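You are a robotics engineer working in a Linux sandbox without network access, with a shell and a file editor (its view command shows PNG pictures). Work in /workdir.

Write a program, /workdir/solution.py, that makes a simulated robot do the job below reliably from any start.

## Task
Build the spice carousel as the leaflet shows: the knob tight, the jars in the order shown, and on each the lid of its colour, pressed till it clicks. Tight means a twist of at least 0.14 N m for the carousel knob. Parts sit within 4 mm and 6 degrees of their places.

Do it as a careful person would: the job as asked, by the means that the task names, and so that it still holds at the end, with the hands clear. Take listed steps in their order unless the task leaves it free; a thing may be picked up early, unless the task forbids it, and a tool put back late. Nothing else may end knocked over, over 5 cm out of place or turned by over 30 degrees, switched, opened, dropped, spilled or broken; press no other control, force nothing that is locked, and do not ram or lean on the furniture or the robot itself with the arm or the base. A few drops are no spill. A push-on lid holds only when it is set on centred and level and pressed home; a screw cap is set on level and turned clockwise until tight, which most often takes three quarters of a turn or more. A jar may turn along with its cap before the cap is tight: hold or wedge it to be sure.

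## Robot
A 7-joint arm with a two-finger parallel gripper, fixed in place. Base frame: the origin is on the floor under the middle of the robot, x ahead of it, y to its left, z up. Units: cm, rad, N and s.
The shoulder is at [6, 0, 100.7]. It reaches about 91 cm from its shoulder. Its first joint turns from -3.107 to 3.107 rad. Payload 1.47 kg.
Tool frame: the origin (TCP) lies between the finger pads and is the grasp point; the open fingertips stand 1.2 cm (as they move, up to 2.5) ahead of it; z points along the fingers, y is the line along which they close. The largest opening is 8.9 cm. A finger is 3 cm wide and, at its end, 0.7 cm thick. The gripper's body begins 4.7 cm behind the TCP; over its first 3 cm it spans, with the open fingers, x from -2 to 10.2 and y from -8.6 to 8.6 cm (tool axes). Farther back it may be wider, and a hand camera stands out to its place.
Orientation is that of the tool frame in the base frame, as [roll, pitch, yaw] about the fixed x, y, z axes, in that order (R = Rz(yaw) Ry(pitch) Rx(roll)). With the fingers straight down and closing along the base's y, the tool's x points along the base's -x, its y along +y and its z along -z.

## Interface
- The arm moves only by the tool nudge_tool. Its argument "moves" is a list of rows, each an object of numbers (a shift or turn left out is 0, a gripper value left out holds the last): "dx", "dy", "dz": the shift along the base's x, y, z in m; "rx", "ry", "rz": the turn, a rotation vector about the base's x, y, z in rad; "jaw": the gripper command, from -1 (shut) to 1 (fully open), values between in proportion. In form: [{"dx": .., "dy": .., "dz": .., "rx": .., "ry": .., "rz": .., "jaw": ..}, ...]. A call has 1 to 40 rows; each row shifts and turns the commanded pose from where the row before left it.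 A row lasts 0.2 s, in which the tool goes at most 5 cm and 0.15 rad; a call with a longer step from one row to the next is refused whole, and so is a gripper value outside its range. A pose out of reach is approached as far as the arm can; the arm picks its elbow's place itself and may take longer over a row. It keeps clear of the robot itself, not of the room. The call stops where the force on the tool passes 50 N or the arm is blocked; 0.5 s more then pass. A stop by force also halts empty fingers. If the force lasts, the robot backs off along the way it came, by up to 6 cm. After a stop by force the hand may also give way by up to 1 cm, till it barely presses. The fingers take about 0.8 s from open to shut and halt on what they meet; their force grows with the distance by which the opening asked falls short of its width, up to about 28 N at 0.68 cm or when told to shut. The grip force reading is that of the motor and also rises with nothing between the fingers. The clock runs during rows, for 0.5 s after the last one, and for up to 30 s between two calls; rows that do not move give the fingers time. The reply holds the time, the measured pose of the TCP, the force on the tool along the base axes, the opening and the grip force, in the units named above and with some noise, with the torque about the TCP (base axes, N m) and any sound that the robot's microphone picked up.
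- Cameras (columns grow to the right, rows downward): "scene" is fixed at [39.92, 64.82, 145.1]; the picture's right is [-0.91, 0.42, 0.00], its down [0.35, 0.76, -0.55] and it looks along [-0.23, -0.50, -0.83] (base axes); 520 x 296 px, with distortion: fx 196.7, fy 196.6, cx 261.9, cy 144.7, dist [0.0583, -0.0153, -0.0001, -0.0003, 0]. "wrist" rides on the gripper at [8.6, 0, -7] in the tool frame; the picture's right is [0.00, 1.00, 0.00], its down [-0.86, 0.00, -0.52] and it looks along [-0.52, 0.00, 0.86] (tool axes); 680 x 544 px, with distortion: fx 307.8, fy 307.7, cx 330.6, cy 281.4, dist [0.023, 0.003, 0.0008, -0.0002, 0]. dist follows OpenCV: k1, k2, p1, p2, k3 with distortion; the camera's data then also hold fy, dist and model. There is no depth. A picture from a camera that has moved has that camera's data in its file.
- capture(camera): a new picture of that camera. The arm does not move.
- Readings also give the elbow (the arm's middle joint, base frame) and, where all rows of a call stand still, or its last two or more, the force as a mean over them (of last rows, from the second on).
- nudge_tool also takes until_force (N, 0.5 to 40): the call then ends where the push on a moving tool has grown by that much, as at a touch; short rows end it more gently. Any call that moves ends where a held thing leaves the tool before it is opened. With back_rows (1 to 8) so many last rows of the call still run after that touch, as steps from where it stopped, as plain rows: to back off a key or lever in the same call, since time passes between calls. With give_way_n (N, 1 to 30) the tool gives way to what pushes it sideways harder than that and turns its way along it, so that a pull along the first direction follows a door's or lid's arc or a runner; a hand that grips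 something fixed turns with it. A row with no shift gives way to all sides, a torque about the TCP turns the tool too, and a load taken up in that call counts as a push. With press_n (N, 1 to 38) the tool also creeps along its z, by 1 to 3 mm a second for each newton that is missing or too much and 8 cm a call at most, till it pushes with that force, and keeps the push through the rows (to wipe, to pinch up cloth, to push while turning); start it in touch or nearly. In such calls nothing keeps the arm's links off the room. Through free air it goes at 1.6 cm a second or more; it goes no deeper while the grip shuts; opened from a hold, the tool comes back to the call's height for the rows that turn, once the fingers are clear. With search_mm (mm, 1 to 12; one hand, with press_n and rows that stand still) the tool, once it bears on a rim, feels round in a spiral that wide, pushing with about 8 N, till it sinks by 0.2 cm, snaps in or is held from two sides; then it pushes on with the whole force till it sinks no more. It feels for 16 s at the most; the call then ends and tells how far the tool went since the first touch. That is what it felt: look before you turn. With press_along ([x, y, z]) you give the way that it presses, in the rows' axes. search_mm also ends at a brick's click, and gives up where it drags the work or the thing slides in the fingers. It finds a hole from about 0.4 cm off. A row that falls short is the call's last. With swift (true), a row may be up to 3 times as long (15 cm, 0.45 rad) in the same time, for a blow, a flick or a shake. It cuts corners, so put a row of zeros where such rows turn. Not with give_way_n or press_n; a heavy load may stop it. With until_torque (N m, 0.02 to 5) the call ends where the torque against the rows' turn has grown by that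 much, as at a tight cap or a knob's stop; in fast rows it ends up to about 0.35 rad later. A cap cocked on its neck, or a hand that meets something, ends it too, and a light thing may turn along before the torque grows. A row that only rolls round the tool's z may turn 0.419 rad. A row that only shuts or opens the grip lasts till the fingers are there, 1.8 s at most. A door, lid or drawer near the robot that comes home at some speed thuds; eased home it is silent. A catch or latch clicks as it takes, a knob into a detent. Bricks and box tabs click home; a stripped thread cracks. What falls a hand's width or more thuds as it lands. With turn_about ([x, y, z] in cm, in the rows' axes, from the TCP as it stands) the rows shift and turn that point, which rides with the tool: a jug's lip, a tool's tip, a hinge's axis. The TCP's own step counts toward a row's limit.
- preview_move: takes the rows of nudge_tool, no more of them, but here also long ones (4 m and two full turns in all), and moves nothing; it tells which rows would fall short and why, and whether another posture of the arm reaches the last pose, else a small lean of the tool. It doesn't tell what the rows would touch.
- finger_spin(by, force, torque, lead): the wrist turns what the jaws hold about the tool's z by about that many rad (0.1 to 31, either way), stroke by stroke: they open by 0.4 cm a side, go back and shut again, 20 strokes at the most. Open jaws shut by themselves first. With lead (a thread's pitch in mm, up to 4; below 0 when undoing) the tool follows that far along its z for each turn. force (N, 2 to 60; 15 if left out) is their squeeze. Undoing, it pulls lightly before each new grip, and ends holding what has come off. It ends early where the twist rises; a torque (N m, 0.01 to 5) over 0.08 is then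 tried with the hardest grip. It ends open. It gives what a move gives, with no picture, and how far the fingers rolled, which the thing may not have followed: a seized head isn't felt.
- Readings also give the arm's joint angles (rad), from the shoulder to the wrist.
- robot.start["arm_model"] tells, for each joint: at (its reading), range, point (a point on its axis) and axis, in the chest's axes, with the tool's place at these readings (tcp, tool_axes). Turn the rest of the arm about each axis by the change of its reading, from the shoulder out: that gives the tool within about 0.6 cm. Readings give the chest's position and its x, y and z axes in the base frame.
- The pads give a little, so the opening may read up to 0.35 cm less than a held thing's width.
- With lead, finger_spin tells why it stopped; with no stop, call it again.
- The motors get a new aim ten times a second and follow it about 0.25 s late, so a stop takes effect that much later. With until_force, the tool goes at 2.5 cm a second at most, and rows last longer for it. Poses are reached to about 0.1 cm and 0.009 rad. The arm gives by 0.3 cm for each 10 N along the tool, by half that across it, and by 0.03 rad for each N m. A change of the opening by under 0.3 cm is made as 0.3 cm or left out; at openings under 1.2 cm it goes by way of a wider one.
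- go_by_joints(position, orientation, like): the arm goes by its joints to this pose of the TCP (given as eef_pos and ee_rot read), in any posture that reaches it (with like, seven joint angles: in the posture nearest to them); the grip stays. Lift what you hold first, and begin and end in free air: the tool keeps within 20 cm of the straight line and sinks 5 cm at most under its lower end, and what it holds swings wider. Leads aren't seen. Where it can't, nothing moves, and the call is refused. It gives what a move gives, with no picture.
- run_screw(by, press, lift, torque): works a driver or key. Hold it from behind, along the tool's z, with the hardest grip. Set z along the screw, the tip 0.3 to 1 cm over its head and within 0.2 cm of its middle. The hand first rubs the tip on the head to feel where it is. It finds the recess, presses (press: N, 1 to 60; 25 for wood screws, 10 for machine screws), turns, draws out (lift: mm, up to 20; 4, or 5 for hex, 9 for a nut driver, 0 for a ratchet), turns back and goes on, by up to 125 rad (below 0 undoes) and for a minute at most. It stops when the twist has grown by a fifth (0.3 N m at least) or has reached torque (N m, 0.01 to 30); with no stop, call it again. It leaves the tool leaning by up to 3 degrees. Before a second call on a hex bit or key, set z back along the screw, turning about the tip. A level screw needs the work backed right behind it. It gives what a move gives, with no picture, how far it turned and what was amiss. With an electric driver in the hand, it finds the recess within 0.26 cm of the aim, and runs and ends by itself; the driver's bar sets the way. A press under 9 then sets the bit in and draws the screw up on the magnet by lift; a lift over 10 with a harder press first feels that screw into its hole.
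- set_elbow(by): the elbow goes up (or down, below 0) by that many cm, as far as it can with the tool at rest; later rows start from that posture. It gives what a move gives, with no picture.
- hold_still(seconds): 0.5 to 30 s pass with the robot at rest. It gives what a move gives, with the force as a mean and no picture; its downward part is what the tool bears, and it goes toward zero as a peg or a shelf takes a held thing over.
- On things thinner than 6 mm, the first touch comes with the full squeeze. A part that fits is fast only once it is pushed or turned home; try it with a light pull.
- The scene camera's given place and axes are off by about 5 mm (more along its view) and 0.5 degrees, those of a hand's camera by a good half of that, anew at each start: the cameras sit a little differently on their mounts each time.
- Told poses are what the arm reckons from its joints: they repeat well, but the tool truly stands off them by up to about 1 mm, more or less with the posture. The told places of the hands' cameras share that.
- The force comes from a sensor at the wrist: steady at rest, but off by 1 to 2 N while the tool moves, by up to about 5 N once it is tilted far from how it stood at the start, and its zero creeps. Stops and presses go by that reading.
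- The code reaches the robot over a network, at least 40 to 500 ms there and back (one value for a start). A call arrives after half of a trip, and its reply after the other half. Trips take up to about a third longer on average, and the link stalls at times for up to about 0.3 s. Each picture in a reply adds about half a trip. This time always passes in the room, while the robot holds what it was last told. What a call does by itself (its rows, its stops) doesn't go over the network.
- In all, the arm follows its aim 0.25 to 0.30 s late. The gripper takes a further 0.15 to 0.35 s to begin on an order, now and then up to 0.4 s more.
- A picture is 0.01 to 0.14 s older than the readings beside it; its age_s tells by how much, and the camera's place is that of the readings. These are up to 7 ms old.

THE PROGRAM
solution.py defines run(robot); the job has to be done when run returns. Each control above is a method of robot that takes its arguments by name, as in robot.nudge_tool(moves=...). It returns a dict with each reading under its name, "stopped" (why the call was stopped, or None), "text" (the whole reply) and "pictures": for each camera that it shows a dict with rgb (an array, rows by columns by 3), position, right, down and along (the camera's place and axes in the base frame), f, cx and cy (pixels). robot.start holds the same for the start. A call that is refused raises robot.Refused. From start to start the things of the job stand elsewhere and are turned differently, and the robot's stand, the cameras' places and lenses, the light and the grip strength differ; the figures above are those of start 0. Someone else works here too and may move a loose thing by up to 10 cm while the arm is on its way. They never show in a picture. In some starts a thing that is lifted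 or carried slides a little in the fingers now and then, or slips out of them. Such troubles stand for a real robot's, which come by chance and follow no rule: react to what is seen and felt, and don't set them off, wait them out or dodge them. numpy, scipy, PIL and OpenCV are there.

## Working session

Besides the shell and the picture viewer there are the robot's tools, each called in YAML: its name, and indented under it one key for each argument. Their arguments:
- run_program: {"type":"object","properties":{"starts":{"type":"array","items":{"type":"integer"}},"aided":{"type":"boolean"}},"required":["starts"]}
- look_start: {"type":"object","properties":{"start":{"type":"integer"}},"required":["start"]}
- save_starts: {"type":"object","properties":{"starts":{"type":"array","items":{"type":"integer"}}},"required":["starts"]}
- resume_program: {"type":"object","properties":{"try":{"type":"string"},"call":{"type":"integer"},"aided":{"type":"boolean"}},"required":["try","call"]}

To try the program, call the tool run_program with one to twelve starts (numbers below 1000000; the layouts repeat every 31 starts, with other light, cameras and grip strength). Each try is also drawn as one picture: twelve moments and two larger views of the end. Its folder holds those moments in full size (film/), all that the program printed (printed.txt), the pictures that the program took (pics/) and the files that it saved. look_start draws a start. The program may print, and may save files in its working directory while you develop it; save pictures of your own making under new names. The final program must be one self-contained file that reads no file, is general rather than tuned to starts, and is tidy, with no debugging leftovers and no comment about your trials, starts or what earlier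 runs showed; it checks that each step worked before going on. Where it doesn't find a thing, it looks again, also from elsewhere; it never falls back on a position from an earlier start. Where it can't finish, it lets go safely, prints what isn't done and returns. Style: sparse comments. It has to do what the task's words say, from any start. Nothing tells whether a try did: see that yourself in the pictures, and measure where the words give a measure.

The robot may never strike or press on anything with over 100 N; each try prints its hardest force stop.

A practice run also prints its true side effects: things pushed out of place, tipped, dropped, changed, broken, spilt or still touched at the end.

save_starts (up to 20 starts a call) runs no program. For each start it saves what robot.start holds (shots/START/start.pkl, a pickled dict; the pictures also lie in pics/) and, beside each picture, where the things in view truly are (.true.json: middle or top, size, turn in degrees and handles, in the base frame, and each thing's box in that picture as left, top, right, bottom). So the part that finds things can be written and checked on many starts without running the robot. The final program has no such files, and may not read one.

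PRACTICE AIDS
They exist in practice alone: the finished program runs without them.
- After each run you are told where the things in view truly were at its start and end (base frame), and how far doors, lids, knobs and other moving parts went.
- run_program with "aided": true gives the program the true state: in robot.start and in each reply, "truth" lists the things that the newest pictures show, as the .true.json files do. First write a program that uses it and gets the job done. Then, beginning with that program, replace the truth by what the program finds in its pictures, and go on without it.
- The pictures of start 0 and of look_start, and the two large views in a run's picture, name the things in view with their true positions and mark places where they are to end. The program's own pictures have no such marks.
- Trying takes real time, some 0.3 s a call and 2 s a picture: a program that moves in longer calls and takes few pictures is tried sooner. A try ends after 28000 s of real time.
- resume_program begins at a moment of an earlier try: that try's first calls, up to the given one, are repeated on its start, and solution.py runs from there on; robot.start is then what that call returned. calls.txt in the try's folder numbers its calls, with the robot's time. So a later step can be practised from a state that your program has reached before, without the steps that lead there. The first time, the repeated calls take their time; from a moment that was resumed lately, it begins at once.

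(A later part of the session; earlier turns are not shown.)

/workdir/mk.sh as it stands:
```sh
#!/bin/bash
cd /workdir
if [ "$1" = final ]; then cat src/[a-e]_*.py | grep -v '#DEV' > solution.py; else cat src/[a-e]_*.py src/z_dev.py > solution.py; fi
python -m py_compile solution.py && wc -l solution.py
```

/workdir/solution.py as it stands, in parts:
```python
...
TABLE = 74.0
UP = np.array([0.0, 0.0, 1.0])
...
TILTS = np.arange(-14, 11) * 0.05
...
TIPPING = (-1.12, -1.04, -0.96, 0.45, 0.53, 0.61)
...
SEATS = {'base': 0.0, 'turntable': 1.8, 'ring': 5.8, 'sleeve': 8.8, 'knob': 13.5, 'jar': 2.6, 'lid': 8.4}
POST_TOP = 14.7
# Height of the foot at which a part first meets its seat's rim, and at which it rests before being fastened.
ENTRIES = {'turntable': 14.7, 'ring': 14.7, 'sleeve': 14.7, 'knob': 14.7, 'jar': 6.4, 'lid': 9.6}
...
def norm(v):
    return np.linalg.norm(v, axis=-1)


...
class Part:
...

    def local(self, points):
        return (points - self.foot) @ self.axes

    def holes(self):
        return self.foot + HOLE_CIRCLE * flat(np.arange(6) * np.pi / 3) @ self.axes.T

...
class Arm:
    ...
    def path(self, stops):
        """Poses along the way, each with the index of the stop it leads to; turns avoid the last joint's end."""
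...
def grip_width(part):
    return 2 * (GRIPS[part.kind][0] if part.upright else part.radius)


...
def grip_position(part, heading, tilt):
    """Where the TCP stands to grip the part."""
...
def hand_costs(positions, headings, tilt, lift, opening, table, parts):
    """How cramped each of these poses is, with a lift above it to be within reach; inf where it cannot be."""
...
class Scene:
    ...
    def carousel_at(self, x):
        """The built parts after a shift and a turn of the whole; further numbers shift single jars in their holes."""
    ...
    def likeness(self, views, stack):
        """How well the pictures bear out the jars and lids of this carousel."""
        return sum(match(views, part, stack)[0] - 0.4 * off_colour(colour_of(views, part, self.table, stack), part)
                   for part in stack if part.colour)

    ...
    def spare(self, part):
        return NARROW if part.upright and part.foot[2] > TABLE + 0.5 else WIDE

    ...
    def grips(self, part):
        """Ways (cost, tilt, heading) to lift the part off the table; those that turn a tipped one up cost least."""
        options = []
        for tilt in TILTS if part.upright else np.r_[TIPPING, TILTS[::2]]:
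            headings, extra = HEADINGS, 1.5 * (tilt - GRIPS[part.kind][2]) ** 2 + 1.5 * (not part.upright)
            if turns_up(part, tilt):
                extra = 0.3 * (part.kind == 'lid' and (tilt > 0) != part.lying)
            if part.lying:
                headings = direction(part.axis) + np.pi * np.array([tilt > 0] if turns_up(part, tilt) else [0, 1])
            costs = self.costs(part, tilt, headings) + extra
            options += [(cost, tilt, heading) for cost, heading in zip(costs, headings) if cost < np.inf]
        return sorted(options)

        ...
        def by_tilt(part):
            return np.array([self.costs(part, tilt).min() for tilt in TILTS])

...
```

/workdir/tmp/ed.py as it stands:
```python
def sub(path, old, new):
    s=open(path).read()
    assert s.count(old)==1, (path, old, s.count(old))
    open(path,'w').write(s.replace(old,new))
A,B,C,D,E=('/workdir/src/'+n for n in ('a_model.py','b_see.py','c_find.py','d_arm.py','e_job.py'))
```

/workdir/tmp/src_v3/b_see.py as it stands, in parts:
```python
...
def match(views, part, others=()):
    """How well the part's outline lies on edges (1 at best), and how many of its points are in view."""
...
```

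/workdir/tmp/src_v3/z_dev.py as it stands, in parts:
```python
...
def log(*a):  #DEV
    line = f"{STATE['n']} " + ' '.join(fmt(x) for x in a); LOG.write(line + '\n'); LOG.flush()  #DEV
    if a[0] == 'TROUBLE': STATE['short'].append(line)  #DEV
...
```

resume_program:
  try: "025_start81"
  call: 25

```text
start 81: the program ran to its end; ended at 154 s after 36 calls; force stops 0; side effects: none; picture: runs/027_start81/film.png
truly, at the start (base frame, cm): carousel base middle [39.2, 57.2, 81.3], turned -42.0 degrees; bamboo turntable middle [21.8, 82.5, 76.0], turned 132.0 degrees; bamboo jar ring middle [58.1, 46.8, 75.5], turned 147.0 degrees; steel sleeve middle [24.2, 51.8, 76.3], turned -101.0 degrees; red spice jar middle [34.3, 75.9, 77.5], turned 36.0 degrees; yellow spice jar middle [28.4, 67.0, 77.5], turned 158.0 degrees; green spice jar middle [10.8, 67.8, 77.5], turned -119.0 degrees; orange spice jar middle [21.6, 62.7, 77.5], turned -110.0 degrees; blue spice jar middle [14.1, 49.2, 77.5], turned -40.0 degrees; black spice jar middle [2.9, 70.3, 77.5], turned -63.0 degrees; carousel knob middle [30.6, 45.5, 75.6], turned -89.0 degrees; red jar lid middle [30.4, 35.2, 74.8], turned -54.0 degrees; yellow jar lid middle [48.9, 30.4, 74.8], turned 103.0 degrees; green jar lid middle [49.2, 65.6, 74.8], turned -172.0 degrees; orange jar lid middle [37.1, 41.4, 74.8], turned -52.0 degrees; blue jar lid middle [37.1, 26.6, 74.8], turned -4.0 degrees
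truly, at the end (base frame, cm): carousel base middle [39.2, 57.2, 81.3], turned -42.0 degrees; bamboo turntable middle [39.3, 57.2, 77.8], turned 113.0 degrees; bamboo jar ring middle [58.1, 46.8, 75.5], turned 147.0 degrees; steel sleeve middle [24.2, 51.8, 76.3], turned -101.0 degrees; red spice jar middle [34.3, 75.9, 77.5], turned 36.0 degrees; yellow spice jar middle [28.4, 67.0, 77.5], turned 158.0 degrees; green spice jar middle [10.8, 67.8, 77.5], turned -119.0 degrees; orange spice jar middle [21.6, 62.7, 77.5], turned -110.0 degrees; blue spice jar middle [14.1, 49.2, 77.5], turned -40.0 degrees; black spice jar middle [2.9, 70.3, 77.5], turned -63.0 degrees; carousel knob middle [30.6, 45.5, 75.6], turned -89.0 degrees; red jar lid middle [30.4, 35.2, 74.8], turned -54.0 degrees; yellow jar lid middle [48.9, 30.4, 74.8], turned 103.0 degrees; green jar lid middle [49.2, 65.6, 74.8], turned -172.0 degrees; orange jar lid middle [37.1, 41.4, 74.8], turned -52.0 degrees; blue jar lid middle [37.1, 26.6, 74.8], turned -4.0 degrees
done; 0; real; 51; cpu; 14
```

```bash
cd /workdir && sed -n 10,48p runs/027_start81/log.txt | cut -c1-190
```

```text
10 confirm turntable [-0.14 -0.13] 0.81 217 colour 0.03
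11   . 94.00 [22.56 81.82 80.65] e [-0.06  0.24  0.  ] F [-0.9 -1.1 -0.8] w 0.00 q [ 1.34  1.32  0.15  0.62 -0.37  0.69  0.39] 
12   . 96.30 [22.56 81.82 77.61] e [-0.06  0.24  0.96] F [-0.5 -0.8 -0.6] w 0.00 q [ 1.34  1.37  0.14  0.63 -0.38  0.62  0.41] {'stopped': 'stopped in row 2: the force on the tool changed by
13   . 100.10 [19.27 74.44 77.62] e [0.03 0.25 0.01] F [0.4 1.4 5.5] w 0.00 q [ 1.37  0.95  0.03  1.4  -0.48  0.28  0.63] 
14   . 106.30 [ 25.38  42.43 118.21] e [-0.05 -0.17 -0.79] F [0.2 0.1 0.1] w 8.88 q [ 0.3   0.06  0.89  1.37 -0.05  1.73 -2.55] 
15   . 107.10 [ 25.53  42.65 118.96] e [ 0.1   0.05 -0.04] F [-0.2 -0.1  0.5] w 8.88 q [ 0.32  0.1   0.89  1.32 -0.07  1.76 -2.52] 
17   . 109.90 [ 25.1   48.75 111.91] e [-0.05  0.04 -0.09] F [-0.3  0.7  1. ] w 8.88 q [ 0.46  0.23  0.8   1.4  -0.01  1.55 -1.41] 
19   . 113.40 [ 33.29  51.28 116.02] e [0.02 0.09 0.02] F [-0.4 -0.5 -0.4] w 8.88 q [ 0.59  0.23  0.6   1.32 -0.15  1.38  0.09] 
21   . 117.00 [ 35.83  43.14 111.99] e [ 0.09  0.07 -0.01] F [-0.3 -0.7 -0.5] w 8.88 q [ 0.68  0.19  0.42  1.39 -0.23  1.58  1.58] 
22 seated turntable [ 0.33 -0.16] 0.05 801 colour 0.75
22 stock 16 of 16 ring[58.2 46.7] turntable[22.2 81.4] orange jar[21.6 62.8] green jar[10.8 67.9] yellow jar[28.5 67. ] red jar[34.5 75.9] black jar[ 2.9 70.5] blue jar[13.9 49.2] red lid[30
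22 plan turntable 0.54 tilt -0.65 2.55 2.49 0.01 0.51
23   . 127.00 [21.64 80.87 92.27] e [0.08 0.11 0.07] F [-0.4 -2.  -2. ] w 4.40 q [ 1.33  1.16  0.43  0.63 -0.95  0.99  1.01] 
24 confirm turntable [-0.2 -0.1] 0.84 168 colour 0.03
25   . 131.50 [21.38 80.63 82.89] e [ 0.02 -0.03  0.01] F [-0.2 -1.9 -1.5] w 4.40 q [ 1.32  1.23  0.37  0.74 -0.99  0.83  1.13] 
26 confirm turntable [ 0.04 -0.  ] 0.78 168 colour 0.03
27   . 134.30 [21.41 80.63 77.95] e [ 0.01 -0.03 -0.08] F [-0.3 -1.7 -2. ] w 4.40 q [ 1.33  1.32  0.33  0.71 -1.01  0.77  1.17] 
28   . 136.10 [21.4  80.61 78.02] e [ 0.   -0.05 -0.01] F [-0.6 -2.  -1.4] w 2.81 q [ 1.33  1.32  0.33  0.71 -1.01  0.77  1.17] 
28 grip turntable 2.81 -0.65
29   . 137.70 [21.39 80.65 79.61] e [-0.01 -0.01  0.08] F [-0.3 -1.9 -3.2] w 2.81 q [ 1.33  1.28  0.33  0.73 -1.    0.78  1.16] 
30   . 141.20 [38.57 56.78 94.63] e [0.07 0.   0.01] F [ 0.1 -2.4 -3.7] w 2.81 q [ 0.81  0.4   0.38  1.78 -0.98  0.7   1.43] 
31 held turntable [ 0.04 -0.   -0.    0.02 -0.  ] 0.72 0.72
32   . 143.90 [38.59 56.8  94.3 ] e [0.13 0.02 0.01] F [ 0.  -2.1 -3.7] w 2.81 q [ 0.81  0.4   0.38  1.79 -0.99  0.69  1.44] 
33   . 150.70 [38.41 56.78 79.84] e [-0.05 -0.    0.45] F [-0.3 -2.7 -2.4] w 2.81 q [ 0.92  0.65  0.23  1.78 -1.32  0.55  1.8 ] {'stopped': 'stopped in row 6: the force on the tool changed b
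33 lowered turntable [-0.04  0.    0.05] [-0.3 -2.7 -2.4]
34   . 151.90 [38.41 56.8  79.84] e [0.   0.02 0.  ] F [ 0.  -2.4 -2.3] w 3.55 q [ 0.92  0.65  0.23  1.78 -1.31  0.56  1.78] 
35   . 153.40 [38.38 56.76 93.53] e [-0.03 -0.02  0.1 ] F [ 0.1 -2.2 -2.5] w 3.55 q [ 0.83  0.41  0.36  1.79 -0.99  0.69  1.45] 
36 carousel [39.25 57.13] moved [-0.07  0.01] -0.00 score 0.73 144
36 seated turntable [0.01 0.01] 0.73 145 colour 0.02
```

```bash
cd /workdir && python - <<'EOF'
import sys; sys.path.insert(0,'tmp')
from ed import *
sub(E, "for tilt in TILTS if part.upright else np.r_[TIPPING, TILTS[::2]]:", "for tilt in np.r_[-0.9, -0.8, TILTS] if part.upright else np.r_[TIPPING, TILTS[::2]]:")
EOF
./mk.sh final; awk 'length>120{print FILENAME":"FNR": "$0}' solution.py; python -m pyflakes solution.py 2>&1 | head; python - <<'EOF'
import re,ast
s=open('/workdir/solution.py').read()
names=set(re.findall(r'def (\w+)',s))|set(re.findall(r'\b[A-Z][A-Z_]{2,}\b',s))|set(re.findall(r'self\.(\w+)',s))
print([n for n in names if len(re.findall(r'\b'+n+r'\b',s))<2])
EOF
```

```text
1723 solution.py
solution.py:703:                 score -= 0.1 * sum(norm(guess.middle - old.middle) < 1 and guess.axis @ old.axis > 0.9 for old in refuted)
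solution.py:1055:             x = max((x + [0, 0, k * np.pi / 3] for k in range(6)), key=lambda y: self.likeness(views, self.carousel_at(y)))
solution.py:1109:         return hand_costs(grip_position(part, headings, tilt), headings, tilt, lift, grip_width(part) + self.spare(part),
solution.py:1150:         """Spot and heading for setting a part down with room round it and, if it is then tipped, a way to turn it up."""
solution.py:1191:         places = {kind: [by_tilt(Part(kind, np.r_[hole[:2], TABLE + SEATS[kind]])) for hole in self.built['ring'].holes()]
python3.13: No module named pyflakes
['POST_TOP', 'INTER_LINEAR']
```

```bash
cd /workdir && cat > tmp/e7.py <<'EOF'
from ed import *
sub(A, "POST_TOP = 14.7\n", "")
sub(C, """                score -= 0.1 * sum(norm(guess.middle - old.middle) < 1 and guess.axis @ old.axis > 0.9 for old in refuted)
""", """                score -= sum(0.1 for old in refuted if norm(guess.middle - old.middle) < 1 and guess.axis @ old.axis > 0.9)
""".replace("sum(0.1 for old in refuted if norm(guess.middle - old.middle) < 1 and guess.axis @ old.axis > 0.9)", "0.1 * sum(guess.like(old) for old in refuted)"))
sub(A, """    def local(self, points):
        return (points - self.foot) @ self.axes
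""", """    def like(self, other):
        return norm(self.middle - other.middle) < 1 and self.axis @ other.axis > 0.9

    def local(self, points):
        return (points - self.foot) @ self.axes
""")
sub(E, """            x = max((x + [0, 0, k * np.pi / 3] for k in range(6)), key=lambda y: self.likeness(views, self.carousel_at(y)))
""", """            x = max(x + np.arange(6)[:, None] * UP * np.pi / 3, key=lambda y: self.likeness(views, self.carousel_at(y)))
""")
sub(E, """        return hand_costs(grip_position(part, headings, tilt), headings, tilt, lift, grip_width(part) + self.spare(part),
                          self.table, others)
""", """        opening = grip_width(part) + self.spare(part)
        return hand_costs(grip_position(part, headings, tilt), headings, tilt, lift, opening, self.table, others)
""")
sub(E, "Spot and heading for setting a part down with room round it and, if it is then tipped, a way to turn it up.", "Spot and heading for setting a part down with room round it, and a way to turn it up if it is tipped.")
sub(E, """        places = {kind: [by_tilt(Part(kind, np.r_[hole[:2], TABLE + SEATS[kind]])) for hole in self.built['ring'].holes()]
                  for kind in ('jar', 'lid')}
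""", """        places = {kind: [by_tilt(Part(kind, np.r_[hole[:2], TABLE + SEATS[kind]]))
                         for hole in self.built['ring'].holes()] for kind in ('jar', 'lid')}
""")
EOF
cd tmp && python e7.py && cd .. && ./mk.sh && awk 'length>120 && !/#DEV/{print FILENAME":"FNR": "$0}' solution.py
```

```text
1782 solution.py
```

run_program:
  starts: [92,93,94,95,97,98,99,100,102,103,105,106]

```text
start 92: the program ran to its end; ended at 840 s after 288 calls; force stops 0; side effects: none; picture: runs/028_start92/film.png
truly, at the start (base frame, cm): carousel base middle [42.2, 54.7, 81.3], turned 34.0 degrees; bamboo turntable middle [34.1, 78.7, 76.0], turned 143.0 degrees; bamboo jar ring middle [62.7, 39.0, 75.5], turned -28.0 degrees; steel sleeve middle [10.7, 68.0, 76.3], turned 122.0 degrees; red spice jar middle [29.2, 63.0, 77.5], turned -64.0 degrees; yellow spice jar middle [17.5, 45.1, 77.5], turned 11.0 degrees; green spice jar middle [18.5, 64.2, 77.5], turned -28.0 degrees; orange spice jar middle [22.3, 56.2, 77.5], turned 42.0 degrees; blue spice jar middle [28.4, 48.3, 77.5], turned 54.0 degrees; black spice jar middle [14.2, 53.5, 77.5], turned 16.0 degrees; carousel knob middle [33.6, 35.2, 75.6], turned -55.0 degrees; red jar lid middle [41.9, 31.4, 74.8], turned 77.0 degrees; yellow jar lid middle [57.3, 22.6, 74.8], turned 43.0 degrees; green jar lid middle [48.6, 65.4, 74.8], turned -38.0 degrees; orange jar lid middle [24.9, 41.4, 74.8], turned 125.0 degrees; blue jar lid middle [50.7, 12.8, 74.8], turned 93.0 degrees
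truly, at the end (base frame, cm): bamboo turntable middle [42.3, 54.8, 77.8], turned 148.0 degrees; bamboo jar ring middle [42.3, 54.8, 81.3], turned -39.0 degrees; steel sleeve middle [42.2, 54.7, 85.1], turned 166.0 degrees; red spice jar middle [43.1, 60.6, 80.1], turned -86.0 degrees; yellow spice jar middle [37.7, 58.6, 80.1], turned 7.0 degrees; green spice jar middle [36.8, 52.6, 80.1], turned -58.0 degrees; orange spice jar middle [41.5, 48.9, 80.1], turned 45.0 degrees; blue spice jar middle [46.9, 51.1, 80.1], turned 52.0 degrees; black spice jar middle [47.8, 57.0, 80.1], turned 10.0 degrees; carousel knob middle [42.2, 54.7, 89.1], turned -48.0 degrees; red jar lid middle [43.1, 60.6, 83.3], turned 78.0 degrees; yellow jar lid middle [37.7, 58.6, 83.3], turned 57.0 degrees; green jar lid middle [36.8, 52.6, 83.3], turned -78.0 degrees; orange jar lid middle [41.5, 48.9, 83.3], turned 151.0 degrees; blue jar lid middle [46.9, 51.1, 83.3], turned -103.0 degrees; black jar lid middle [47.8, 57.0, 83.3], turned -43.0 degrees
done; 16; real; 515; cpu; 67

start 93: the program ran to its end; ended at 768 s after 283 calls; force stops 0; side effects: none; picture: runs/028_start93/film.png
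truly, at the start (base frame, cm): carousel base middle [46.9, 48.5, 81.3], turned 135.0 degrees; bamboo turntable middle [28.3, 67.9, 76.0], turned 24.0 degrees; bamboo jar ring middle [61.9, 35.7, 75.5], turned 36.0 degrees; steel sleeve middle [38.0, 40.0, 76.3], turned -135.0 degrees; red spice jar middle [28.1, 40.8, 77.5], turned -70.0 degrees; yellow spice jar middle [22.1, 36.8, 77.5], turned -59.0 degrees; green spice jar middle [7.1, 58.4, 77.5], turned 14.0 degrees; orange spice jar middle [24.4, 47.8, 77.5], turned 75.0 degrees; blue spice jar middle [12.7, 47.0, 77.5], turned -118.0 degrees; black spice jar middle [17.0, 53.4, 77.5], turned -32.0 degrees; carousel knob middle [40.5, 22.4, 75.6], turned -33.0 degrees; red jar lid middle [48.8, 24.9, 74.8], turned -13.0 degrees; yellow jar lid middle [55.7, 18.3, 74.8], turned 4.0 degrees; green jar lid middle [35.5, 34.1, 74.8], turned 69.0 degrees; orange jar lid middle [32.8, 24.1, 74.8], turned 0.0 degrees; blue jar lid middle [45.4, 11.5, 74.8], turned -23.0 degrees
truly, at the end (base frame, cm): bamboo turntable middle [47.0, 48.6, 77.8], turned 17.0 degrees; bamboo jar ring middle [47.0, 48.6, 81.3], turned 20.0 degrees; steel sleeve middle [46.9, 48.5, 85.1], turned -133.0 degrees; red spice jar middle [46.1, 42.9, 80.1], turned -69.0 degrees; yellow spice jar middle [51.6, 44.8, 80.1], turned -96.0 degrees; green spice jar middle [52.5, 50.8, 80.1], turned 14.0 degrees; orange spice jar middle [48.1, 54.4, 80.1], turned 75.0 degrees; blue spice jar middle [42.5, 52.5, 80.1], turned -120.0 degrees; black spice jar middle [41.6, 46.5, 80.1], turned -55.0 degrees; carousel knob middle [46.9, 48.5, 89.1], turned -25.0 degrees; red jar lid middle [46.1, 42.9, 83.3], turned -12.0 degrees; yellow jar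 lid middle [51.6, 44.8, 83.3], turned -123.0 degrees; green jar lid middle [52.5, 50.8, 83.3], turned 62.0 degrees; orange jar lid middle [48.1, 54.4, 83.3], turned -1.0 degrees; blue jar lid middle [42.5, 52.5, 83.3], turned -17.0 degrees; black jar lid middle [41.6, 46.5, 83.3], turned 64.0 degrees
done; 16; real; 527; cpu; 79; 112 TROUBLE blue jar the blue jar is not where it was

start 94: the program ran to its end; ended at 795 s after 285 calls; force stops 0; side effects: none; picture: runs/028_start94/film.png
truly, at the start (base frame, cm): carousel base middle [28.9, 51.8, 81.3], turned -27.0 degrees; bamboo turntable middle [20.8, 72.0, 76.0], turned -47.0 degrees; bamboo jar ring middle [49.5, 41.4, 75.5], turned 41.0 degrees; steel sleeve middle [14.5, 48.6, 76.3], turned 48.0 degrees; red spice jar middle [9.8, 81.6, 77.5], turned -159.0 degrees; yellow spice jar middle [19.5, 34.4, 77.5], turned 174.0 degrees; green spice jar middle [0.9, 47.5, 77.5], turned 160.0 degrees; orange spice jar middle [14.5, 56.7, 77.5], turned 142.0 degrees; blue spice jar middle [5.8, 67.4, 77.5], turned 155.0 degrees; black spice jar middle [0.9, 61.5, 77.5], turned 20.0 degrees; carousel knob middle [21.3, 24.9, 75.6], turned 3.0 degrees; red jar lid middle [30.0, 20.8, 74.8], turned -78.0 degrees; yellow jar lid middle [44.9, 25.7, 74.8], turned -29.0 degrees; green jar lid middle [31.7, 37.0, 74.8], turned 136.0 degrees; orange jar lid middle [27.3, 29.7, 74.8], turned 88.0 degrees; blue jar lid middle [39.7, 17.7, 74.8], turned 60.0 degrees
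truly, at the end (base frame, cm): bamboo turntable middle [28.9, 51.7, 77.8], turned -35.0 degrees; bamboo jar ring middle [28.9, 51.8, 81.3], turned 41.0 degrees; steel sleeve middle [28.9, 51.9, 85.1], turned 48.0 degrees; red spice jar middle [30.1, 46.2, 80.1], turned -174.0 degrees; yellow spice jar middle [34.6, 50.0, 80.1], turned 166.0 degrees; green spice jar middle [33.5, 55.7, 80.1], turned 154.0 degrees; orange spice jar middle [28.0, 57.6, 80.1], turned 107.0 degrees; blue spice jar middle [23.4, 53.9, 80.1], turned -146.0 degrees; black spice jar middle [24.5, 48.1, 80.1], turned -126.0 degrees; carousel knob middle [28.9, 51.8, 89.1], turned -179.0 degrees; red jar lid middle [30.1, 46.2, 83.3], turned -77.0 degrees; yellow jar lid middle [34.6, 50.0, 83.3], turned -44.0 degrees; green jar lid middle [33.5, 55.7, 83.3], turned -164.0 degrees; orange jar lid middle [28.0, 57.6, 83.3], turned 113.0 degrees; blue jar lid middle [23.4, 53.9, 83.3], turned 91.0 degrees; black jar lid middle [24.5, 48.1, 83.3], turned -23.0 degrees
done; 16; real; 557; cpu; 90; 100 TROUBLE black jar the black jar is not where it was

start 95: the program ran to its end; ended at 877 s after 304 calls; force stops 0; side effects: none; picture: runs/028_start95/film.png
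truly, at the start (base frame, cm): carousel base middle [45.8, 55.7, 81.3], turned -45.0 degrees; bamboo turntable middle [37.5, 76.3, 76.0], turned 52.0 degrees; bamboo jar ring middle [61.8, 45.8, 75.5], turned -133.0 degrees; steel sleeve middle [33.8, 43.8, 76.3], turned 41.0 degrees; red spice jar middle [38.9, 40.0, 77.5], turned 109.0 degrees; yellow spice jar middle [9.6, 61.9, 77.5], turned -143.0 degrees; green spice jar middle [33.5, 59.3, 77.5], turned 118.0 degrees; orange spice jar middle [22.1, 65.2, 77.5], turned 10.0 degrees; blue spice jar middle [26.9, 53.8, 77.5], turned 80.0 degrees; black spice jar middle [13.4, 71.0, 77.5], turned 48.0 degrees; carousel knob middle [19.5, 57.0, 75.6], turned -119.0 degrees; red jar lid middle [52.3, 26.4, 74.8], turned 59.0 degrees; yellow jar lid middle [42.6, 25.7, 74.8], turned -123.0 degrees; green jar lid middle [43.6, 34.5, 74.8], turned 106.0 degrees; orange jar lid middle [30.8, 37.9, 74.8], turned 138.0 degrees; blue jar lid middle [53.9, 18.6, 74.8], turned -153.0 degrees
truly, at the end (base frame, cm): bamboo turntable middle [45.7, 55.5, 77.8], turned 52.0 degrees; bamboo jar ring middle [45.7, 55.6, 81.3], turned -91.0 degrees; steel sleeve middle [45.7, 55.5, 85.1], turned 54.0 degrees; red spice jar middle [45.6, 49.8, 80.1], turned 109.0 degrees; yellow spice jar middle [50.9, 52.6, 80.1], turned -151.0 degrees; green spice jar middle [50.9, 58.5, 80.1], turned 155.0 degrees; orange spice jar middle [45.9, 61.5, 80.1], turned 12.0 degrees; blue spice jar middle [40.7, 58.8, 80.1], turned 82.0 degrees; black spice jar middle [40.6, 52.9, 80.1], turned -85.0 degrees; carousel knob middle [45.7, 55.5, 89.1], turned -123.0 degrees; red jar lid middle [45.6, 49.8, 83.3], turned 70.0 degrees; yellow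 jar lid middle [50.9, 52.6, 83.3], turned -122.0 degrees; green jar lid middle [50.9, 58.5, 83.3], turned 106.0 degrees; orange jar lid middle [45.9, 61.5, 83.3], turned 140.0 degrees; blue jar lid middle [40.7, 58.8, 83.3], turned -143.0 degrees; black jar lid middle [40.6, 52.9, 83.3], turned -169.0 degrees
done; 16; real; 574; cpu; 92; 121 TROUBLE blue jar the blue jar left the fingers; 190 TROUBLE red lid the red lid is not where it was

start 97: the program ran to its end; ended at 756 s after 284 calls; force stops 0; side effects: none; picture: runs/028_start97/film.png
truly, at the start (base frame, cm): carousel base middle [47.9, 45.9, 81.3], turned 42.0 degrees; bamboo turntable middle [26.1, 65.2, 76.0], turned 134.0 degrees; bamboo jar ring middle [61.5, 31.2, 75.5], turned -35.0 degrees; steel sleeve middle [27.8, 38.5, 76.3], turned 121.0 degrees; red spice jar middle [15.0, 50.3, 77.5], turned -151.0 degrees; yellow spice jar middle [23.1, 30.8, 77.5], turned -76.0 degrees; green spice jar middle [1.1, 47.5, 77.5], turned 138.0 degrees; orange spice jar middle [34.5, 43.2, 77.5], turned 58.0 degrees; blue spice jar middle [18.6, 40.6, 77.5], turned -8.0 degrees; black spice jar middle [7.5, 53.9, 77.5], turned -2.0 degrees; carousel knob middle [7.3, 42.5, 75.6], turned -135.0 degrees; red jar lid middle [40.4, 15.8, 74.8], turned -138.0 degrees; yellow jar lid middle [49.5, 19.0, 74.8], turned 58.0 degrees; green jar lid middle [42.9, 34.9, 74.8], turned -148.0 degrees; orange jar lid middle [41.3, 25.2, 74.8], turned -136.0 degrees; blue jar lid middle [46.7, 10.5, 74.8], turned -158.0 degrees
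truly, at the end (base frame, cm): bamboo turntable middle [48.0, 45.9, 77.8], turned 129.0 degrees; bamboo jar ring middle [48.0, 46.0, 81.3], turned -43.0 degrees; steel sleeve middle [47.9, 45.9, 85.1], turned 122.0 degrees; red spice jar middle [43.8, 50.0, 80.1], turned -153.0 degrees; yellow spice jar middle [42.2, 44.3, 80.1], turned -76.0 degrees; green spice jar middle [46.6, 40.3, 80.1], turned 107.0 degrees; orange spice jar middle [52.2, 42.0, 80.1], turned 124.0 degrees; blue spice jar middle [53.6, 47.8, 80.1], turned -22.0 degrees; black spice jar middle [49.4, 51.7, 80.1], turned 50.0 degrees; carousel knob middle [47.9, 45.9, 89.1], turned -131.0 degrees; red jar lid middle [43.8, 50.0, 83.3], turned -122.0 degrees; yellow jar lid middle [42.2, 44.3, 83.3], turned 58.0 degrees; green jar lid middle [46.6, 40.3, 83.3], turned -164.0 degrees; orange jar lid middle [52.2, 42.0, 83.3], turned -136.0 degrees; blue jar lid middle [53.6, 47.8, 83.3], turned -173.0 degrees; black jar lid middle [49.4, 51.7, 83.3], turned -64.0 degrees
done; 16; real; 573; cpu; 91; 101 TROUBLE black jar the black jar left the fingers

start 98: the program ran to its end; ended at 742 s after 289 calls; force stops 0; side effects: none; picture: runs/028_start98/film.png
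truly, at the start (base frame, cm): carousel base middle [37.1, 55.0, 81.3], turned -47.0 degrees; bamboo turntable middle [24.6, 81.1, 76.0], turned 132.0 degrees; bamboo jar ring middle [58.7, 42.8, 75.5], turned 118.0 degrees; steel sleeve middle [23.1, 48.4, 76.3], turned -123.0 degrees; red spice jar middle [18.7, 56.1, 77.5], turned 170.0 degrees; yellow spice jar middle [13.1, 47.9, 77.5], turned 61.0 degrees; green spice jar middle [29.4, 66.1, 77.5], turned 17.0 degrees; orange spice jar middle [25.7, 40.0, 77.5], turned 168.0 degrees; blue spice jar middle [9.2, 62.4, 77.5], turned -39.0 degrees; black spice jar middle [9.6, 72.7, 77.5], turned -49.0 degrees; carousel knob middle [14.2, 68.0, 75.6], turned -54.0 degrees; red jar lid middle [39.8, 39.7, 74.8], turned 21.0 degrees; yellow jar lid middle [52.2, 26.7, 74.8], turned -45.0 degrees; green jar lid middle [50.7, 58.9, 74.8], turned -72.0 degrees; orange jar lid middle [33.9, 30.5, 74.8], turned 46.0 degrees; blue jar lid middle [46.7, 19.8, 74.8], turned 107.0 degrees
truly, at the end (base frame, cm): bamboo turntable middle [37.1, 55.1, 77.8], turned 128.0 degrees; bamboo jar ring middle [37.1, 55.1, 81.3], turned 149.0 degrees; steel sleeve middle [37.1, 55.1, 85.1], turned -145.0 degrees; red spice jar middle [32.0, 52.3, 80.1], turned 168.0 degrees; yellow spice jar middle [37.2, 49.3, 80.1], turned 70.0 degrees; green spice jar middle [42.3, 52.2, 80.1], turned 18.0 degrees; orange spice jar middle [42.4, 57.9, 80.1], turned 163.0 degrees; blue spice jar middle [37.3, 61.0, 80.1], turned -38.0 degrees; black spice jar middle [32.1, 58.2, 80.1], turned 118.0 degrees; carousel knob middle [37.1, 55.0, 89.1], turned -48.0 degrees; red jar lid middle [32.0, 52.3, 83.3], turned 11.0 degrees; yellow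 jar lid middle [37.2, 49.3, 83.3], turned 63.0 degrees; green jar lid middle [42.3, 52.2, 83.3], turned -86.0 degrees; orange jar lid middle [42.4, 57.9, 83.3], turned 49.0 degrees; blue jar lid middle [37.3, 61.0, 83.3], turned 71.0 degrees; black jar lid middle [32.1, 58.2, 83.3], turned -93.0 degrees
done; 16; real; 498; cpu; 67

start 99: the program ran to its end; ended at 776 s after 281 calls; force stops 0; side effects: none; picture: runs/028_start99/film.png
truly, at the start (base frame, cm): carousel base middle [56.8, 17.0, 81.3], turned -90.0 degrees; bamboo turntable middle [62.6, 37.4, 76.0], turned -83.0 degrees; bamboo jar ring middle [64.1, -10.9, 75.5], turned 70.0 degrees; steel sleeve middle [70.8, 23.9, 76.3], turned -100.0 degrees; red spice jar middle [62.7, 52.7, 77.5], turned -107.0 degrees; yellow spice jar middle [41.7, 24.3, 77.5], turned -25.0 degrees; green spice jar middle [34.6, 46.7, 77.5], turned -18.0 degrees; orange spice jar middle [69.3, 7.8, 77.5], turned 61.0 degrees; blue spice jar middle [46.0, 32.8, 77.5], turned 64.0 degrees; black spice jar middle [44.4, 43.8, 77.5], turned -136.0 degrees; carousel knob middle [38.8, 14.6, 75.6], turned 104.0 degrees; red jar lid middle [40.4, -4.9, 74.8], turned -72.0 degrees; yellow jar lid middle [47.8, -7.2, 74.8], turned 95.0 degrees; green jar lid middle [45.3, 13.7, 74.8], turned 105.0 degrees; orange jar lid middle [36.0, 6.8, 74.8], turned -165.0 degrees; blue jar lid middle [35.2, -15.5, 74.8], turned -52.0 degrees
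truly, at the end (base frame, cm): bamboo turntable middle [56.8, 16.9, 77.8], turned -101.0 degrees; bamboo jar ring middle [56.8, 17.0, 81.3], turned 107.0 degrees; steel sleeve middle [56.8, 17.0, 85.1], turned -98.0 degrees; red spice jar middle [55.3, 22.7, 80.1], turned 149.0 degrees; yellow spice jar middle [51.1, 18.3, 80.1], turned -24.0 degrees; green spice jar middle [52.8, 12.6, 80.1], turned -76.0 degrees; orange spice jar middle [58.5, 11.4, 80.1], turned 61.0 degrees; blue spice jar middle [62.7, 15.6, 80.1], turned 57.0 degrees; black spice jar middle [60.9, 21.3, 80.1], turned -136.0 degrees; carousel knob middle [56.8, 17.0, 89.1], turned 112.0 degrees; red jar lid middle [55.3, 22.7, 83.3], turned -3.0 degrees; yellow jar lid middle [51.1, 18.3, 83.3], turned 119.0 degrees; green jar lid middle [52.8, 12.6, 83.3], turned 123.0 degrees; orange jar lid middle [58.5, 11.4, 83.3], turned -165.0 degrees; blue jar lid middle [62.7, 15.6, 83.3], turned -157.0 degrees; black jar lid middle [60.9, 21.3, 83.3], turned -110.0 degrees
done; 16; real; 537; cpu; 74

start 100: the program ran to its end; ended at 701 s after 271 calls; force stops 0; side effects: none; picture: runs/028_start100/film.png
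truly, at the start (base frame, cm): carousel base middle [66.5, 17.2, 81.3], turned -113.0 degrees; bamboo turntable middle [73.0, 43.0, 76.0], turned -95.0 degrees; bamboo jar ring middle [73.7, -3.6, 75.5], turned 6.0 degrees; steel sleeve middle [50.5, 5.6, 76.3], turned 119.0 degrees; red spice jar middle [58.2, 36.0, 77.5], turned -42.0 degrees; yellow spice jar middle [52.1, 13.6, 77.5], turned -105.0 degrees; green spice jar middle [44.3, 49.4, 77.5], turned 178.0 degrees; orange spice jar middle [80.3, 24.9, 77.5], turned 123.0 degrees; blue spice jar middle [49.9, 37.8, 77.5], turned 119.0 degrees; black spice jar middle [57.7, 46.2, 77.5], turned 57.0 degrees; carousel knob middle [46.8, 21.0, 75.6], turned 152.0 degrees; red jar lid middle [44.6, -3.5, 74.8], turned -87.0 degrees; yellow jar lid middle [59.4, -14.1, 74.8], turned -19.0 degrees; green jar lid middle [58.0, 1.3, 74.8], turned -99.0 degrees; orange jar lid middle [44.5, 4.6, 74.8], turned 23.0 degrees; blue jar lid middle [49.9, -15.2, 74.8], turned 178.0 degrees
truly, at the end (base frame, cm): bamboo turntable middle [66.5, 17.2, 77.8], turned -90.0 degrees; bamboo jar ring middle [66.6, 17.1, 81.3], turned 55.0 degrees; steel sleeve middle [66.6, 17.2, 85.1], turned 113.0 degrees; red spice jar middle [69.8, 22.0, 80.1], turned -43.0 degrees; yellow spice jar middle [64.2, 22.5, 80.1], turned -59.0 degrees; green spice jar middle [60.8, 17.5, 80.1], turned 51.0 degrees; orange spice jar middle [63.4, 12.2, 80.1], turned 124.0 degrees; blue spice jar middle [69.3, 11.7, 80.1], turned 117.0 degrees; black spice jar middle [72.5, 16.7, 80.1], turned 100.0 degrees; carousel knob middle [66.5, 17.2, 89.1], turned 160.0 degrees; red jar lid middle [69.8, 22.0, 83.3], turned -89.0 degrees; yellow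 jar lid middle [64.2, 22.5, 83.3], turned 12.0 degrees; green jar lid middle [60.8, 17.5, 83.3], turned -144.0 degrees; orange jar lid middle [63.4, 12.2, 83.3], turned 0.0 degrees; blue jar lid middle [69.3, 11.7, 83.3], turned 28.0 degrees; black jar lid middle [72.5, 16.7, 83.3], turned -64.0 degrees
done; 16; real; 491; cpu; 64

start 102: the program ran to its end; ended at 707 s after 266 calls; force stops 0; side effects: none; picture: runs/028_start102/film.png
truly, at the start (base frame, cm): carousel base middle [56.6, 16.6, 81.3], turned 25.0 degrees; bamboo turntable middle [67.4, 42.4, 76.0], turned -92.0 degrees; bamboo jar ring middle [67.8, -6.1, 75.5], turned 109.0 degrees; steel sleeve middle [40.9, 31.4, 76.3], turned 93.0 degrees; red spice jar middle [51.9, 38.7, 77.5], turned -126.0 degrees; yellow spice jar middle [77.0, 20.3, 77.5], turned 160.0 degrees; green spice jar middle [42.6, 46.7, 77.5], turned -34.0 degrees; orange spice jar middle [47.8, 30.9, 77.5], turned 100.0 degrees; blue spice jar middle [40.3, 38.0, 77.5], turned 31.0 degrees; black spice jar middle [51.6, 46.1, 77.5], turned -147.0 degrees; carousel knob middle [43.1, 16.4, 75.6], turned -52.0 degrees; red jar lid middle [42.8, -18.5, 74.8], turned -91.0 degrees; yellow jar lid middle [42.3, -3.3, 74.8], turned -119.0 degrees; green jar lid middle [73.2, 11.1, 74.8], turned -20.0 degrees; orange jar lid middle [38.9, 7.6, 74.8], turned -154.0 degrees; blue jar lid middle [42.4, -11.4, 74.8], turned -114.0 degrees
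truly, at the end (base frame, cm): bamboo turntable middle [56.6, 16.7, 77.8], turned -91.0 degrees; bamboo jar ring middle [56.6, 16.6, 81.3], turned 105.0 degrees; steel sleeve middle [56.6, 16.6, 85.1], turned 82.0 degrees; red spice jar middle [55.0, 22.3, 80.1], turned -123.0 degrees; yellow spice jar middle [51.1, 18.2, 80.1], turned 161.0 degrees; green spice jar middle [52.5, 12.4, 80.1], turned -50.0 degrees; orange spice jar middle [58.3, 10.9, 80.1], turned 100.0 degrees; blue spice jar middle [62.5, 15.1, 80.1], turned 16.0 degrees; black spice jar middle [60.8, 20.9, 80.1], turned -107.0 degrees; carousel knob middle [56.6, 16.6, 89.1], turned -50.0 degrees; red jar lid middle [55.0, 22.3, 83.3], turned -95.0 degrees; yellow jar lid middle [51.1, 18.2, 83.3], turned -104.0 degrees; green jar lid middle [52.5, 12.4, 83.3], turned -14.0 degrees; orange jar lid middle [58.3, 10.9, 83.3], turned -153.0 degrees; blue jar lid middle [62.5, 15.1, 83.3], turned -114.0 degrees; black jar lid middle [60.8, 20.9, 83.3], turned -88.0 degrees
done; 16; real; 470; cpu; 65

start 103: the program ran to its end; ended at 922 s after 327 calls; force stops 0; side effects: none; picture: runs/028_start103/film.png
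truly, at the start (base frame, cm): carousel base middle [62.5, 4.8, 81.3], turned -87.0 degrees; bamboo turntable middle [68.3, 26.0, 76.0], turned -16.0 degrees; bamboo jar ring middle [67.6, -20.9, 75.5], turned 0.0 degrees; steel sleeve middle [38.9, -3.7, 76.3], turned 108.0 degrees; red spice jar middle [48.7, 22.8, 77.5], turned -93.0 degrees; yellow spice jar middle [46.8, 5.0, 77.5], turned 177.0 degrees; green spice jar middle [40.5, 35.6, 77.5], turned -126.0 degrees; orange spice jar middle [48.9, 12.7, 77.5], turned -135.0 degrees; blue spice jar middle [40.0, 22.3, 77.5], turned -84.0 degrees; black spice jar middle [48.1, 32.4, 77.5], turned 130.0 degrees; carousel knob middle [50.4, -10.3, 75.6], turned -81.0 degrees; red jar lid middle [44.3, -26.1, 74.8], turned 87.0 degrees; yellow jar lid middle [54.1, -29.3, 74.8], turned 109.0 degrees; green jar lid middle [77.5, 1.8, 74.8], turned -8.0 degrees; orange jar lid middle [39.1, 7.2, 74.8], turned -136.0 degrees; blue jar lid middle [37.5, -26.2, 74.8], turned 98.0 degrees
truly, at the end (base frame, cm): bamboo turntable middle [62.4, 4.7, 77.8], turned -8.0 degrees; bamboo jar ring middle [62.6, 4.8, 81.3], turned 33.0 degrees; steel sleeve middle [62.6, 4.8, 85.1], turned 107.0 degrees; red spice jar middle [67.6, 8.1, 80.1], turned -92.0 degrees; yellow spice jar middle [62.3, 10.8, 80.1], turned -125.0 degrees; green spice jar middle [57.3, 7.5, 80.1], turned 91.0 degrees; orange spice jar middle [57.7, 1.6, 80.1], turned -136.0 degrees; blue spice jar middle [62.9, -1.2, 80.1], turned -109.0 degrees; black spice jar middle [67.9, 2.2, 80.1], turned 132.0 degrees; carousel knob middle [62.5, 4.8, 89.1], turned -76.0 degrees; red jar lid middle [67.6, 8.1, 83.3], turned 86.0 degrees; yellow jar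 lid middle [62.3, 10.8, 83.3], turned 122.0 degrees; green jar lid middle [57.3, 7.5, 83.3], turned -24.0 degrees; orange jar lid middle [57.7, 1.6, 83.3], turned -93.0 degrees; blue jar lid middle [62.9, -1.2, 83.3], turned 19.0 degrees; black jar lid middle [67.9, 2.2, 83.3], turned -119.0 degrees
done; 16; real; 582; cpu; 90; 66 TROUBLE sleeve the sleeve does not go down to its seat; 151 TROUBLE blue jar the blue jar is not where it was

start 105: the program ran to its end; ended at 724 s after 267 calls; force stops 0; side effects: none; picture: runs/028_start105/film.png
truly, at the start (base frame, cm): carousel base middle [37.0, 46.6, 81.3], turned -135.0 degrees; bamboo turntable middle [23.3, 66.9, 76.0], turned -144.0 degrees; bamboo jar ring middle [58.1, 36.9, 75.5], turned -44.0 degrees; steel sleeve middle [29.4, 36.5, 76.3], turned 43.0 degrees; red spice jar middle [12.1, 44.5, 77.5], turned 87.0 degrees; yellow spice jar middle [16.6, 39.0, 77.5], turned -32.0 degrees; green spice jar middle [5.7, 59.6, 77.5], turned -34.0 degrees; orange spice jar middle [8.9, 51.3, 77.5], turned -34.0 degrees; blue spice jar middle [24.9, 32.0, 77.5], turned -101.0 degrees; black spice jar middle [18.3, 49.5, 77.5], turned -46.0 degrees; carousel knob middle [24.6, 44.2, 75.6], turned 132.0 degrees; red jar lid middle [42.3, 23.8, 74.8], turned 4.0 degrees; yellow jar lid middle [47.3, 16.9, 74.8], turned -4.0 degrees; green jar lid middle [40.8, 33.9, 74.8], turned -110.0 degrees; orange jar lid middle [30.5, 27.0, 74.8], turned -140.0 degrees; blue jar lid middle [44.4, 10.3, 74.8], turned 51.0 degrees
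truly, at the end (base frame, cm): bamboo turntable middle [37.1, 46.7, 77.8], turned -142.0 degrees; bamboo jar ring middle [37.1, 46.7, 81.3], turned -36.0 degrees; steel sleeve middle [37.1, 46.7, 85.1], turned 43.0 degrees; red spice jar middle [41.9, 43.3, 80.1], turned 78.0 degrees; yellow spice jar middle [42.5, 49.1, 80.1], turned -32.0 degrees; green spice jar middle [37.7, 52.5, 80.1], turned 34.0 degrees; orange spice jar middle [32.4, 50.2, 80.1], turned -27.0 degrees; blue spice jar middle [31.7, 44.4, 80.1], turned -101.0 degrees; black spice jar middle [36.4, 40.8, 80.1], turned -48.0 degrees; carousel knob middle [37.0, 46.6, 89.1], turned 67.0 degrees; red jar lid middle [41.9, 43.3, 83.3], turned 3.0 degrees; yellow jar lid middle [42.5, 49.1, 83.3], turned -3.0 degrees; green jar lid middle [37.7, 52.5, 83.3], turned 11.0 degrees; orange jar lid middle [32.4, 50.2, 83.3], turned -133.0 degrees; blue jar lid middle [31.7, 44.4, 83.3], turned 126.0 degrees; black jar lid middle [36.4, 40.8, 83.3], turned 19.0 degrees
done; 16; real; 516; cpu; 69

start 106: the program ran to its end; ended at 717 s after 266 calls; force stops 0; side effects: none; picture: runs/028_start106/film.png
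truly, at the start (base frame, cm): carousel base middle [64.8, 15.5, 81.3], turned -75.0 degrees; bamboo turntable middle [67.0, 37.9, 76.0], turned 154.0 degrees; bamboo jar ring middle [64.0, -8.2, 75.5], turned -87.0 degrees; steel sleeve middle [49.7, 24.6, 76.3], turned -140.0 degrees; red spice jar middle [42.1, 12.1, 77.5], turned -83.0 degrees; yellow spice jar middle [41.4, 39.7, 77.5], turned 105.0 degrees; green spice jar middle [42.2, 47.1, 77.5], turned 45.0 degrees; orange spice jar middle [52.1, 10.4, 77.5], turned 178.0 degrees; blue spice jar middle [49.2, 18.6, 77.5], turned -88.0 degrees; black spice jar middle [49.2, 35.4, 77.5], turned -100.0 degrees; carousel knob middle [39.8, 30.0, 75.6], turned -10.0 degrees; red jar lid middle [42.2, -3.4, 74.8], turned -78.0 degrees; yellow jar lid middle [49.4, -14.2, 74.8], turned 96.0 degrees; green jar lid middle [49.2, 3.2, 74.8], turned 104.0 degrees; orange jar lid middle [42.7, 4.4, 74.8], turned -99.0 degrees; blue jar lid middle [40.2, -11.3, 74.8], turned 109.0 degrees
truly, at the end (base frame, cm): bamboo turntable middle [64.8, 15.4, 77.8], turned 155.0 degrees; bamboo jar ring middle [64.8, 15.4, 81.3], turned -70.0 degrees; steel sleeve middle [64.9, 15.5, 85.1], turned -142.0 degrees; red spice jar middle [68.6, 19.9, 80.1], turned -81.0 degrees; yellow spice jar middle [63.0, 21.0, 80.1], turned 108.0 degrees; green spice jar middle [59.0, 16.6, 80.1], turned -33.0 degrees; orange spice jar middle [61.0, 11.0, 80.1], turned 172.0 degrees; blue spice jar middle [67.0, 9.9, 80.1], turned -90.0 degrees; black spice jar middle [70.7, 14.4, 80.1], turned -101.0 degrees; carousel knob middle [64.8, 15.5, 89.1], turned -2.0 degrees; red jar lid middle [68.6, 19.9, 83.3], turned -76.0 degrees;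 yellow jar lid middle [63.0, 21.0, 83.3], turned 121.0 degrees; green jar lid middle [59.0, 16.6, 83.3], turned 100.0 degrees; orange jar lid middle [61.0, 11.0, 83.3], turned -30.0 degrees; blue jar lid middle [67.0, 9.9, 83.3], turned 130.0 degrees; black jar lid middle [70.7, 14.4, 83.3], turned -81.0 degrees
done; 16; real; 483; cpu; 67
```

```bash
cd /workdir && ls runs/028_start103; grep -B24 -A2 -m1 TROUBLE runs/028_start103/log.txt | cut -c1-220 | sed 's/ q \[[^]]*\]//'; python - <<'EOF'
import glob,re,collections
c=collections.defaultdict(list)
for f in glob.glob('/workdir/runs/02[4568]*/log.txt'):
    n=0;last=None
    for l in open(f):
        m=re.match(r'\d+ lowered (?:\w+ )?(turntable|ring|sleeve|knob|jar|lid) ',l)
        if m: n+=1; last=m[1]
        elif re.match(r'\d+ (plan|TROUBLE)',l) and n: c[last].append(n); n=0
for k,v in c.items(): print(k,sorted(collections.Counter(v).items()))
EOF
```

```text
calls.txt
film
film.png
log.txt
pics
printed.txt
solution.py
views.pkl
51   . 148.40 [38.86 -3.87 78.79] e [-0.02 -0.06  0.01] F [0.2 0.3 0.3] w 2.36 
51 grip sleeve 2.36 0.25
52   . 149.40 [38.82 -3.8  80.31] e [-0.06  0.01  0.03] F [ 0.1  0.3 -0.9] w 2.36 
53   . 152.70 [62.44  4.6  95.34] e [0.06 0.01 0.04] F [ 0.3  0.  -0.1] w 2.36 
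54 held sleeve [ 0.23 -0.3   0.02  0.07 -0.  ] 0.78 0.78
54 carousel [62.42  4.64] moved [0.29 0.09] 0.00 score 0.34 484
55   . 154.70 [62.42  4.71 94.83] e [ 0.03  0.   -0.02] F [ 0.2 -0.2 -0.4] w 2.36 
56   . 156.80 [62.33  4.78 92.44] e [-0.06  0.07  5.49] F [-0.2  0.  -0.4] w 2.36 {'stopped': 'stopped in row 3: the force on the tool changed by as much as was aske', 'stopp
56 lowered sleeve [-0.04  0.09  5.09] [-0.2  0.  -0.4]
57   . 167.50 [62.27  4.67 87.73] e [-0.06 -0.11 -4.71] F [0.8 0.4 0.8] w 2.24 {'stopped': 'stopped in row 3: it sank and bears again, or is held from two sides; ', 'the tool
58 held sleeve [ 0.13 -0.12  0.01  0.02 -0.  ] 0.60 0.60
58 lowered sleeve [ 0.1  -0.02  0.47] [0.8 0.4 0.8]
59   . 174.10 [62.41  4.75 87.72] e [ 0.14  0.08 -0.01] F [-0.2 -0.1  0. ] w 2.24 {'stopped': 'stopped in row 3: it sank and bears again, or is held from two sides; ', 'the t
60 held sleeve [ 0.07 -0.09  0.01  0.01 -0.  ] 0.54 0.54
60 lowered sleeve [0.35 0.03 0.54] [-0.2 -0.1  0. ]
61   . 179.80 [62.21  4.75 87.71] e [-0.2   0.   -0.01] F [0.4 0.4 0. ] w 2.24 {'stopped': 'stopped in row 3: it sank and bears again, or is held from two sides; ', 'the tool
62 held sleeve [ 0.15 -0.13 -0.01  0.03 -0.  ] 0.63 0.63
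62 lowered sleeve [0.38 0.03 0.62] [0.4 0.4 0. ]
63   . 186.40 [62.36  4.84 87.72] e [0.15 0.09 0.01] F [-1.3 -0.3  0.4] w 2.20 {'stopped': 'stopped in row 3: it sank and bears again, or is held from two sides; ', 'the tool
64 held sleeve [-0.09  0.06 -0.01 -0.03 -0.  ] 0.56 0.56
64 lowered sleeve [0.4  0.11 0.58] [-1.3 -0.3  0.4]
65   . 192.00 [62.19  4.72 87.7 ] e [-0.17 -0.12 -0.02] F [ 1.9  0.4 -0.6] w 2.20 {'stopped': 'stopped in row 3: it sank and bears again, or is held from two sides; ', 'the t
66 held sleeve [ 0.08 -0.06 -0.    0.01 -0.  ] 0.55 0.55
66 lowered sleeve [ 0.38 -0.02  0.61] [ 1.9  0.4 -0.6]
66 TROUBLE sleeve the sleeve does not go down to its seat
67   . 194.10 [62.1   4.71 94.83] e [-0.09 -0.01 -0.01] F [ 0.1  0.  -0.6] w 2.20 
67 aside [ 56.65 -18.94  74.  ] 0.25 -3.05 0.00
turntable [(1, 22), (2, 2), (3, 10)]
ring [(1, 10), (2, 21), (3, 2), (6, 1)]
sleeve [(1, 23), (2, 11), (6, 1)]
knob [(1, 28), (2, 6)]
jar [(1, 201), (2, 2), (3, 1)]
lid [(1, 166), (2, 2)]
```

```bash
cd /workdir && for f in runs/02[4568]*/log.txt; do for k in turntable ring; do n=$(grep -c "lowered $k" $f); if [ $n -ge 3 ]; then echo "$f $k: $(grep "lowered $k" $f | sed 's/.*lowered [a-z]* \(\[[^]]*\]\).*/\1/' | tr -s ' ' | tr '\n' ' ')"; fi; done; done | sed 's/runs.//; s/.log.txt//'
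```

```text
024_start11 turntable: [-0.08 0.07 12.99] [0.17 0.05 5.03] [ 0.27 0.1 -0.07] 
024_start54 turntable: [ 0.07 -0.02 11.62] [ 0.04 -0.03 3.73] [-0.17 -0.45 -0.07] 
024_start55 turntable: [ 0.07 0.01 11.81] [-0.02 0.01 3.74] [-0.22 -0.19 -0.06] 
024_start56 turntable: [ 0.09 0.04 11.75] [ 0.01 -0.12 3.72] [-0.03 -0.23 -0.07] 
025_start59 turntable: [-0.03 0.01 11.79] [ 0.11 -0.08 3.73] [ 0.12 0.34 -0.25] 
025_start60 ring: [ 0.02 -0.06 9.01] [-0.06 -0.11 7.73] [-0.3 -0.04 0.07] 
025_start63 turntable: [-0.03 0.04 11.78] [ 0.05 -0.06 3.8 ] [ 0.32 -0.34 -0.05] 
025_start63 ring: [-0.03 0.11 7.87] [-0.78 0.24 7.26] [-0.64 0.18 6.48] [-0.56 0.19 5.65] [-0.47 0.15 0.88] [-0.51 0. -0.04] 
025_start82 turntable: [-0.04 0.03 11.7 ] [ 0.07 -0.08 3.71] [-0.01 -0.05 -0.08] 
028_start103 turntable: [ 0.05 -0.05 12.83] [-0.01 -0.16 4.99] [-0.15 -0.05 -0.1 ] 
028_start93 ring: [-0.05 0.05 8.96] [ 0.04 -0.01 7.81] [-0.07 0.01 0.16] 
028_start94 turntable: [ 0. 0.06 11.77] [-0.09 -0.08 3.8 ] [-0.03 -0.22 -0.04] 
028_start99 turntable: [ 0.05 0.07 11.83] [-0.11 -0.01 3.81] [-0.09 -0.11 0. ] 
```

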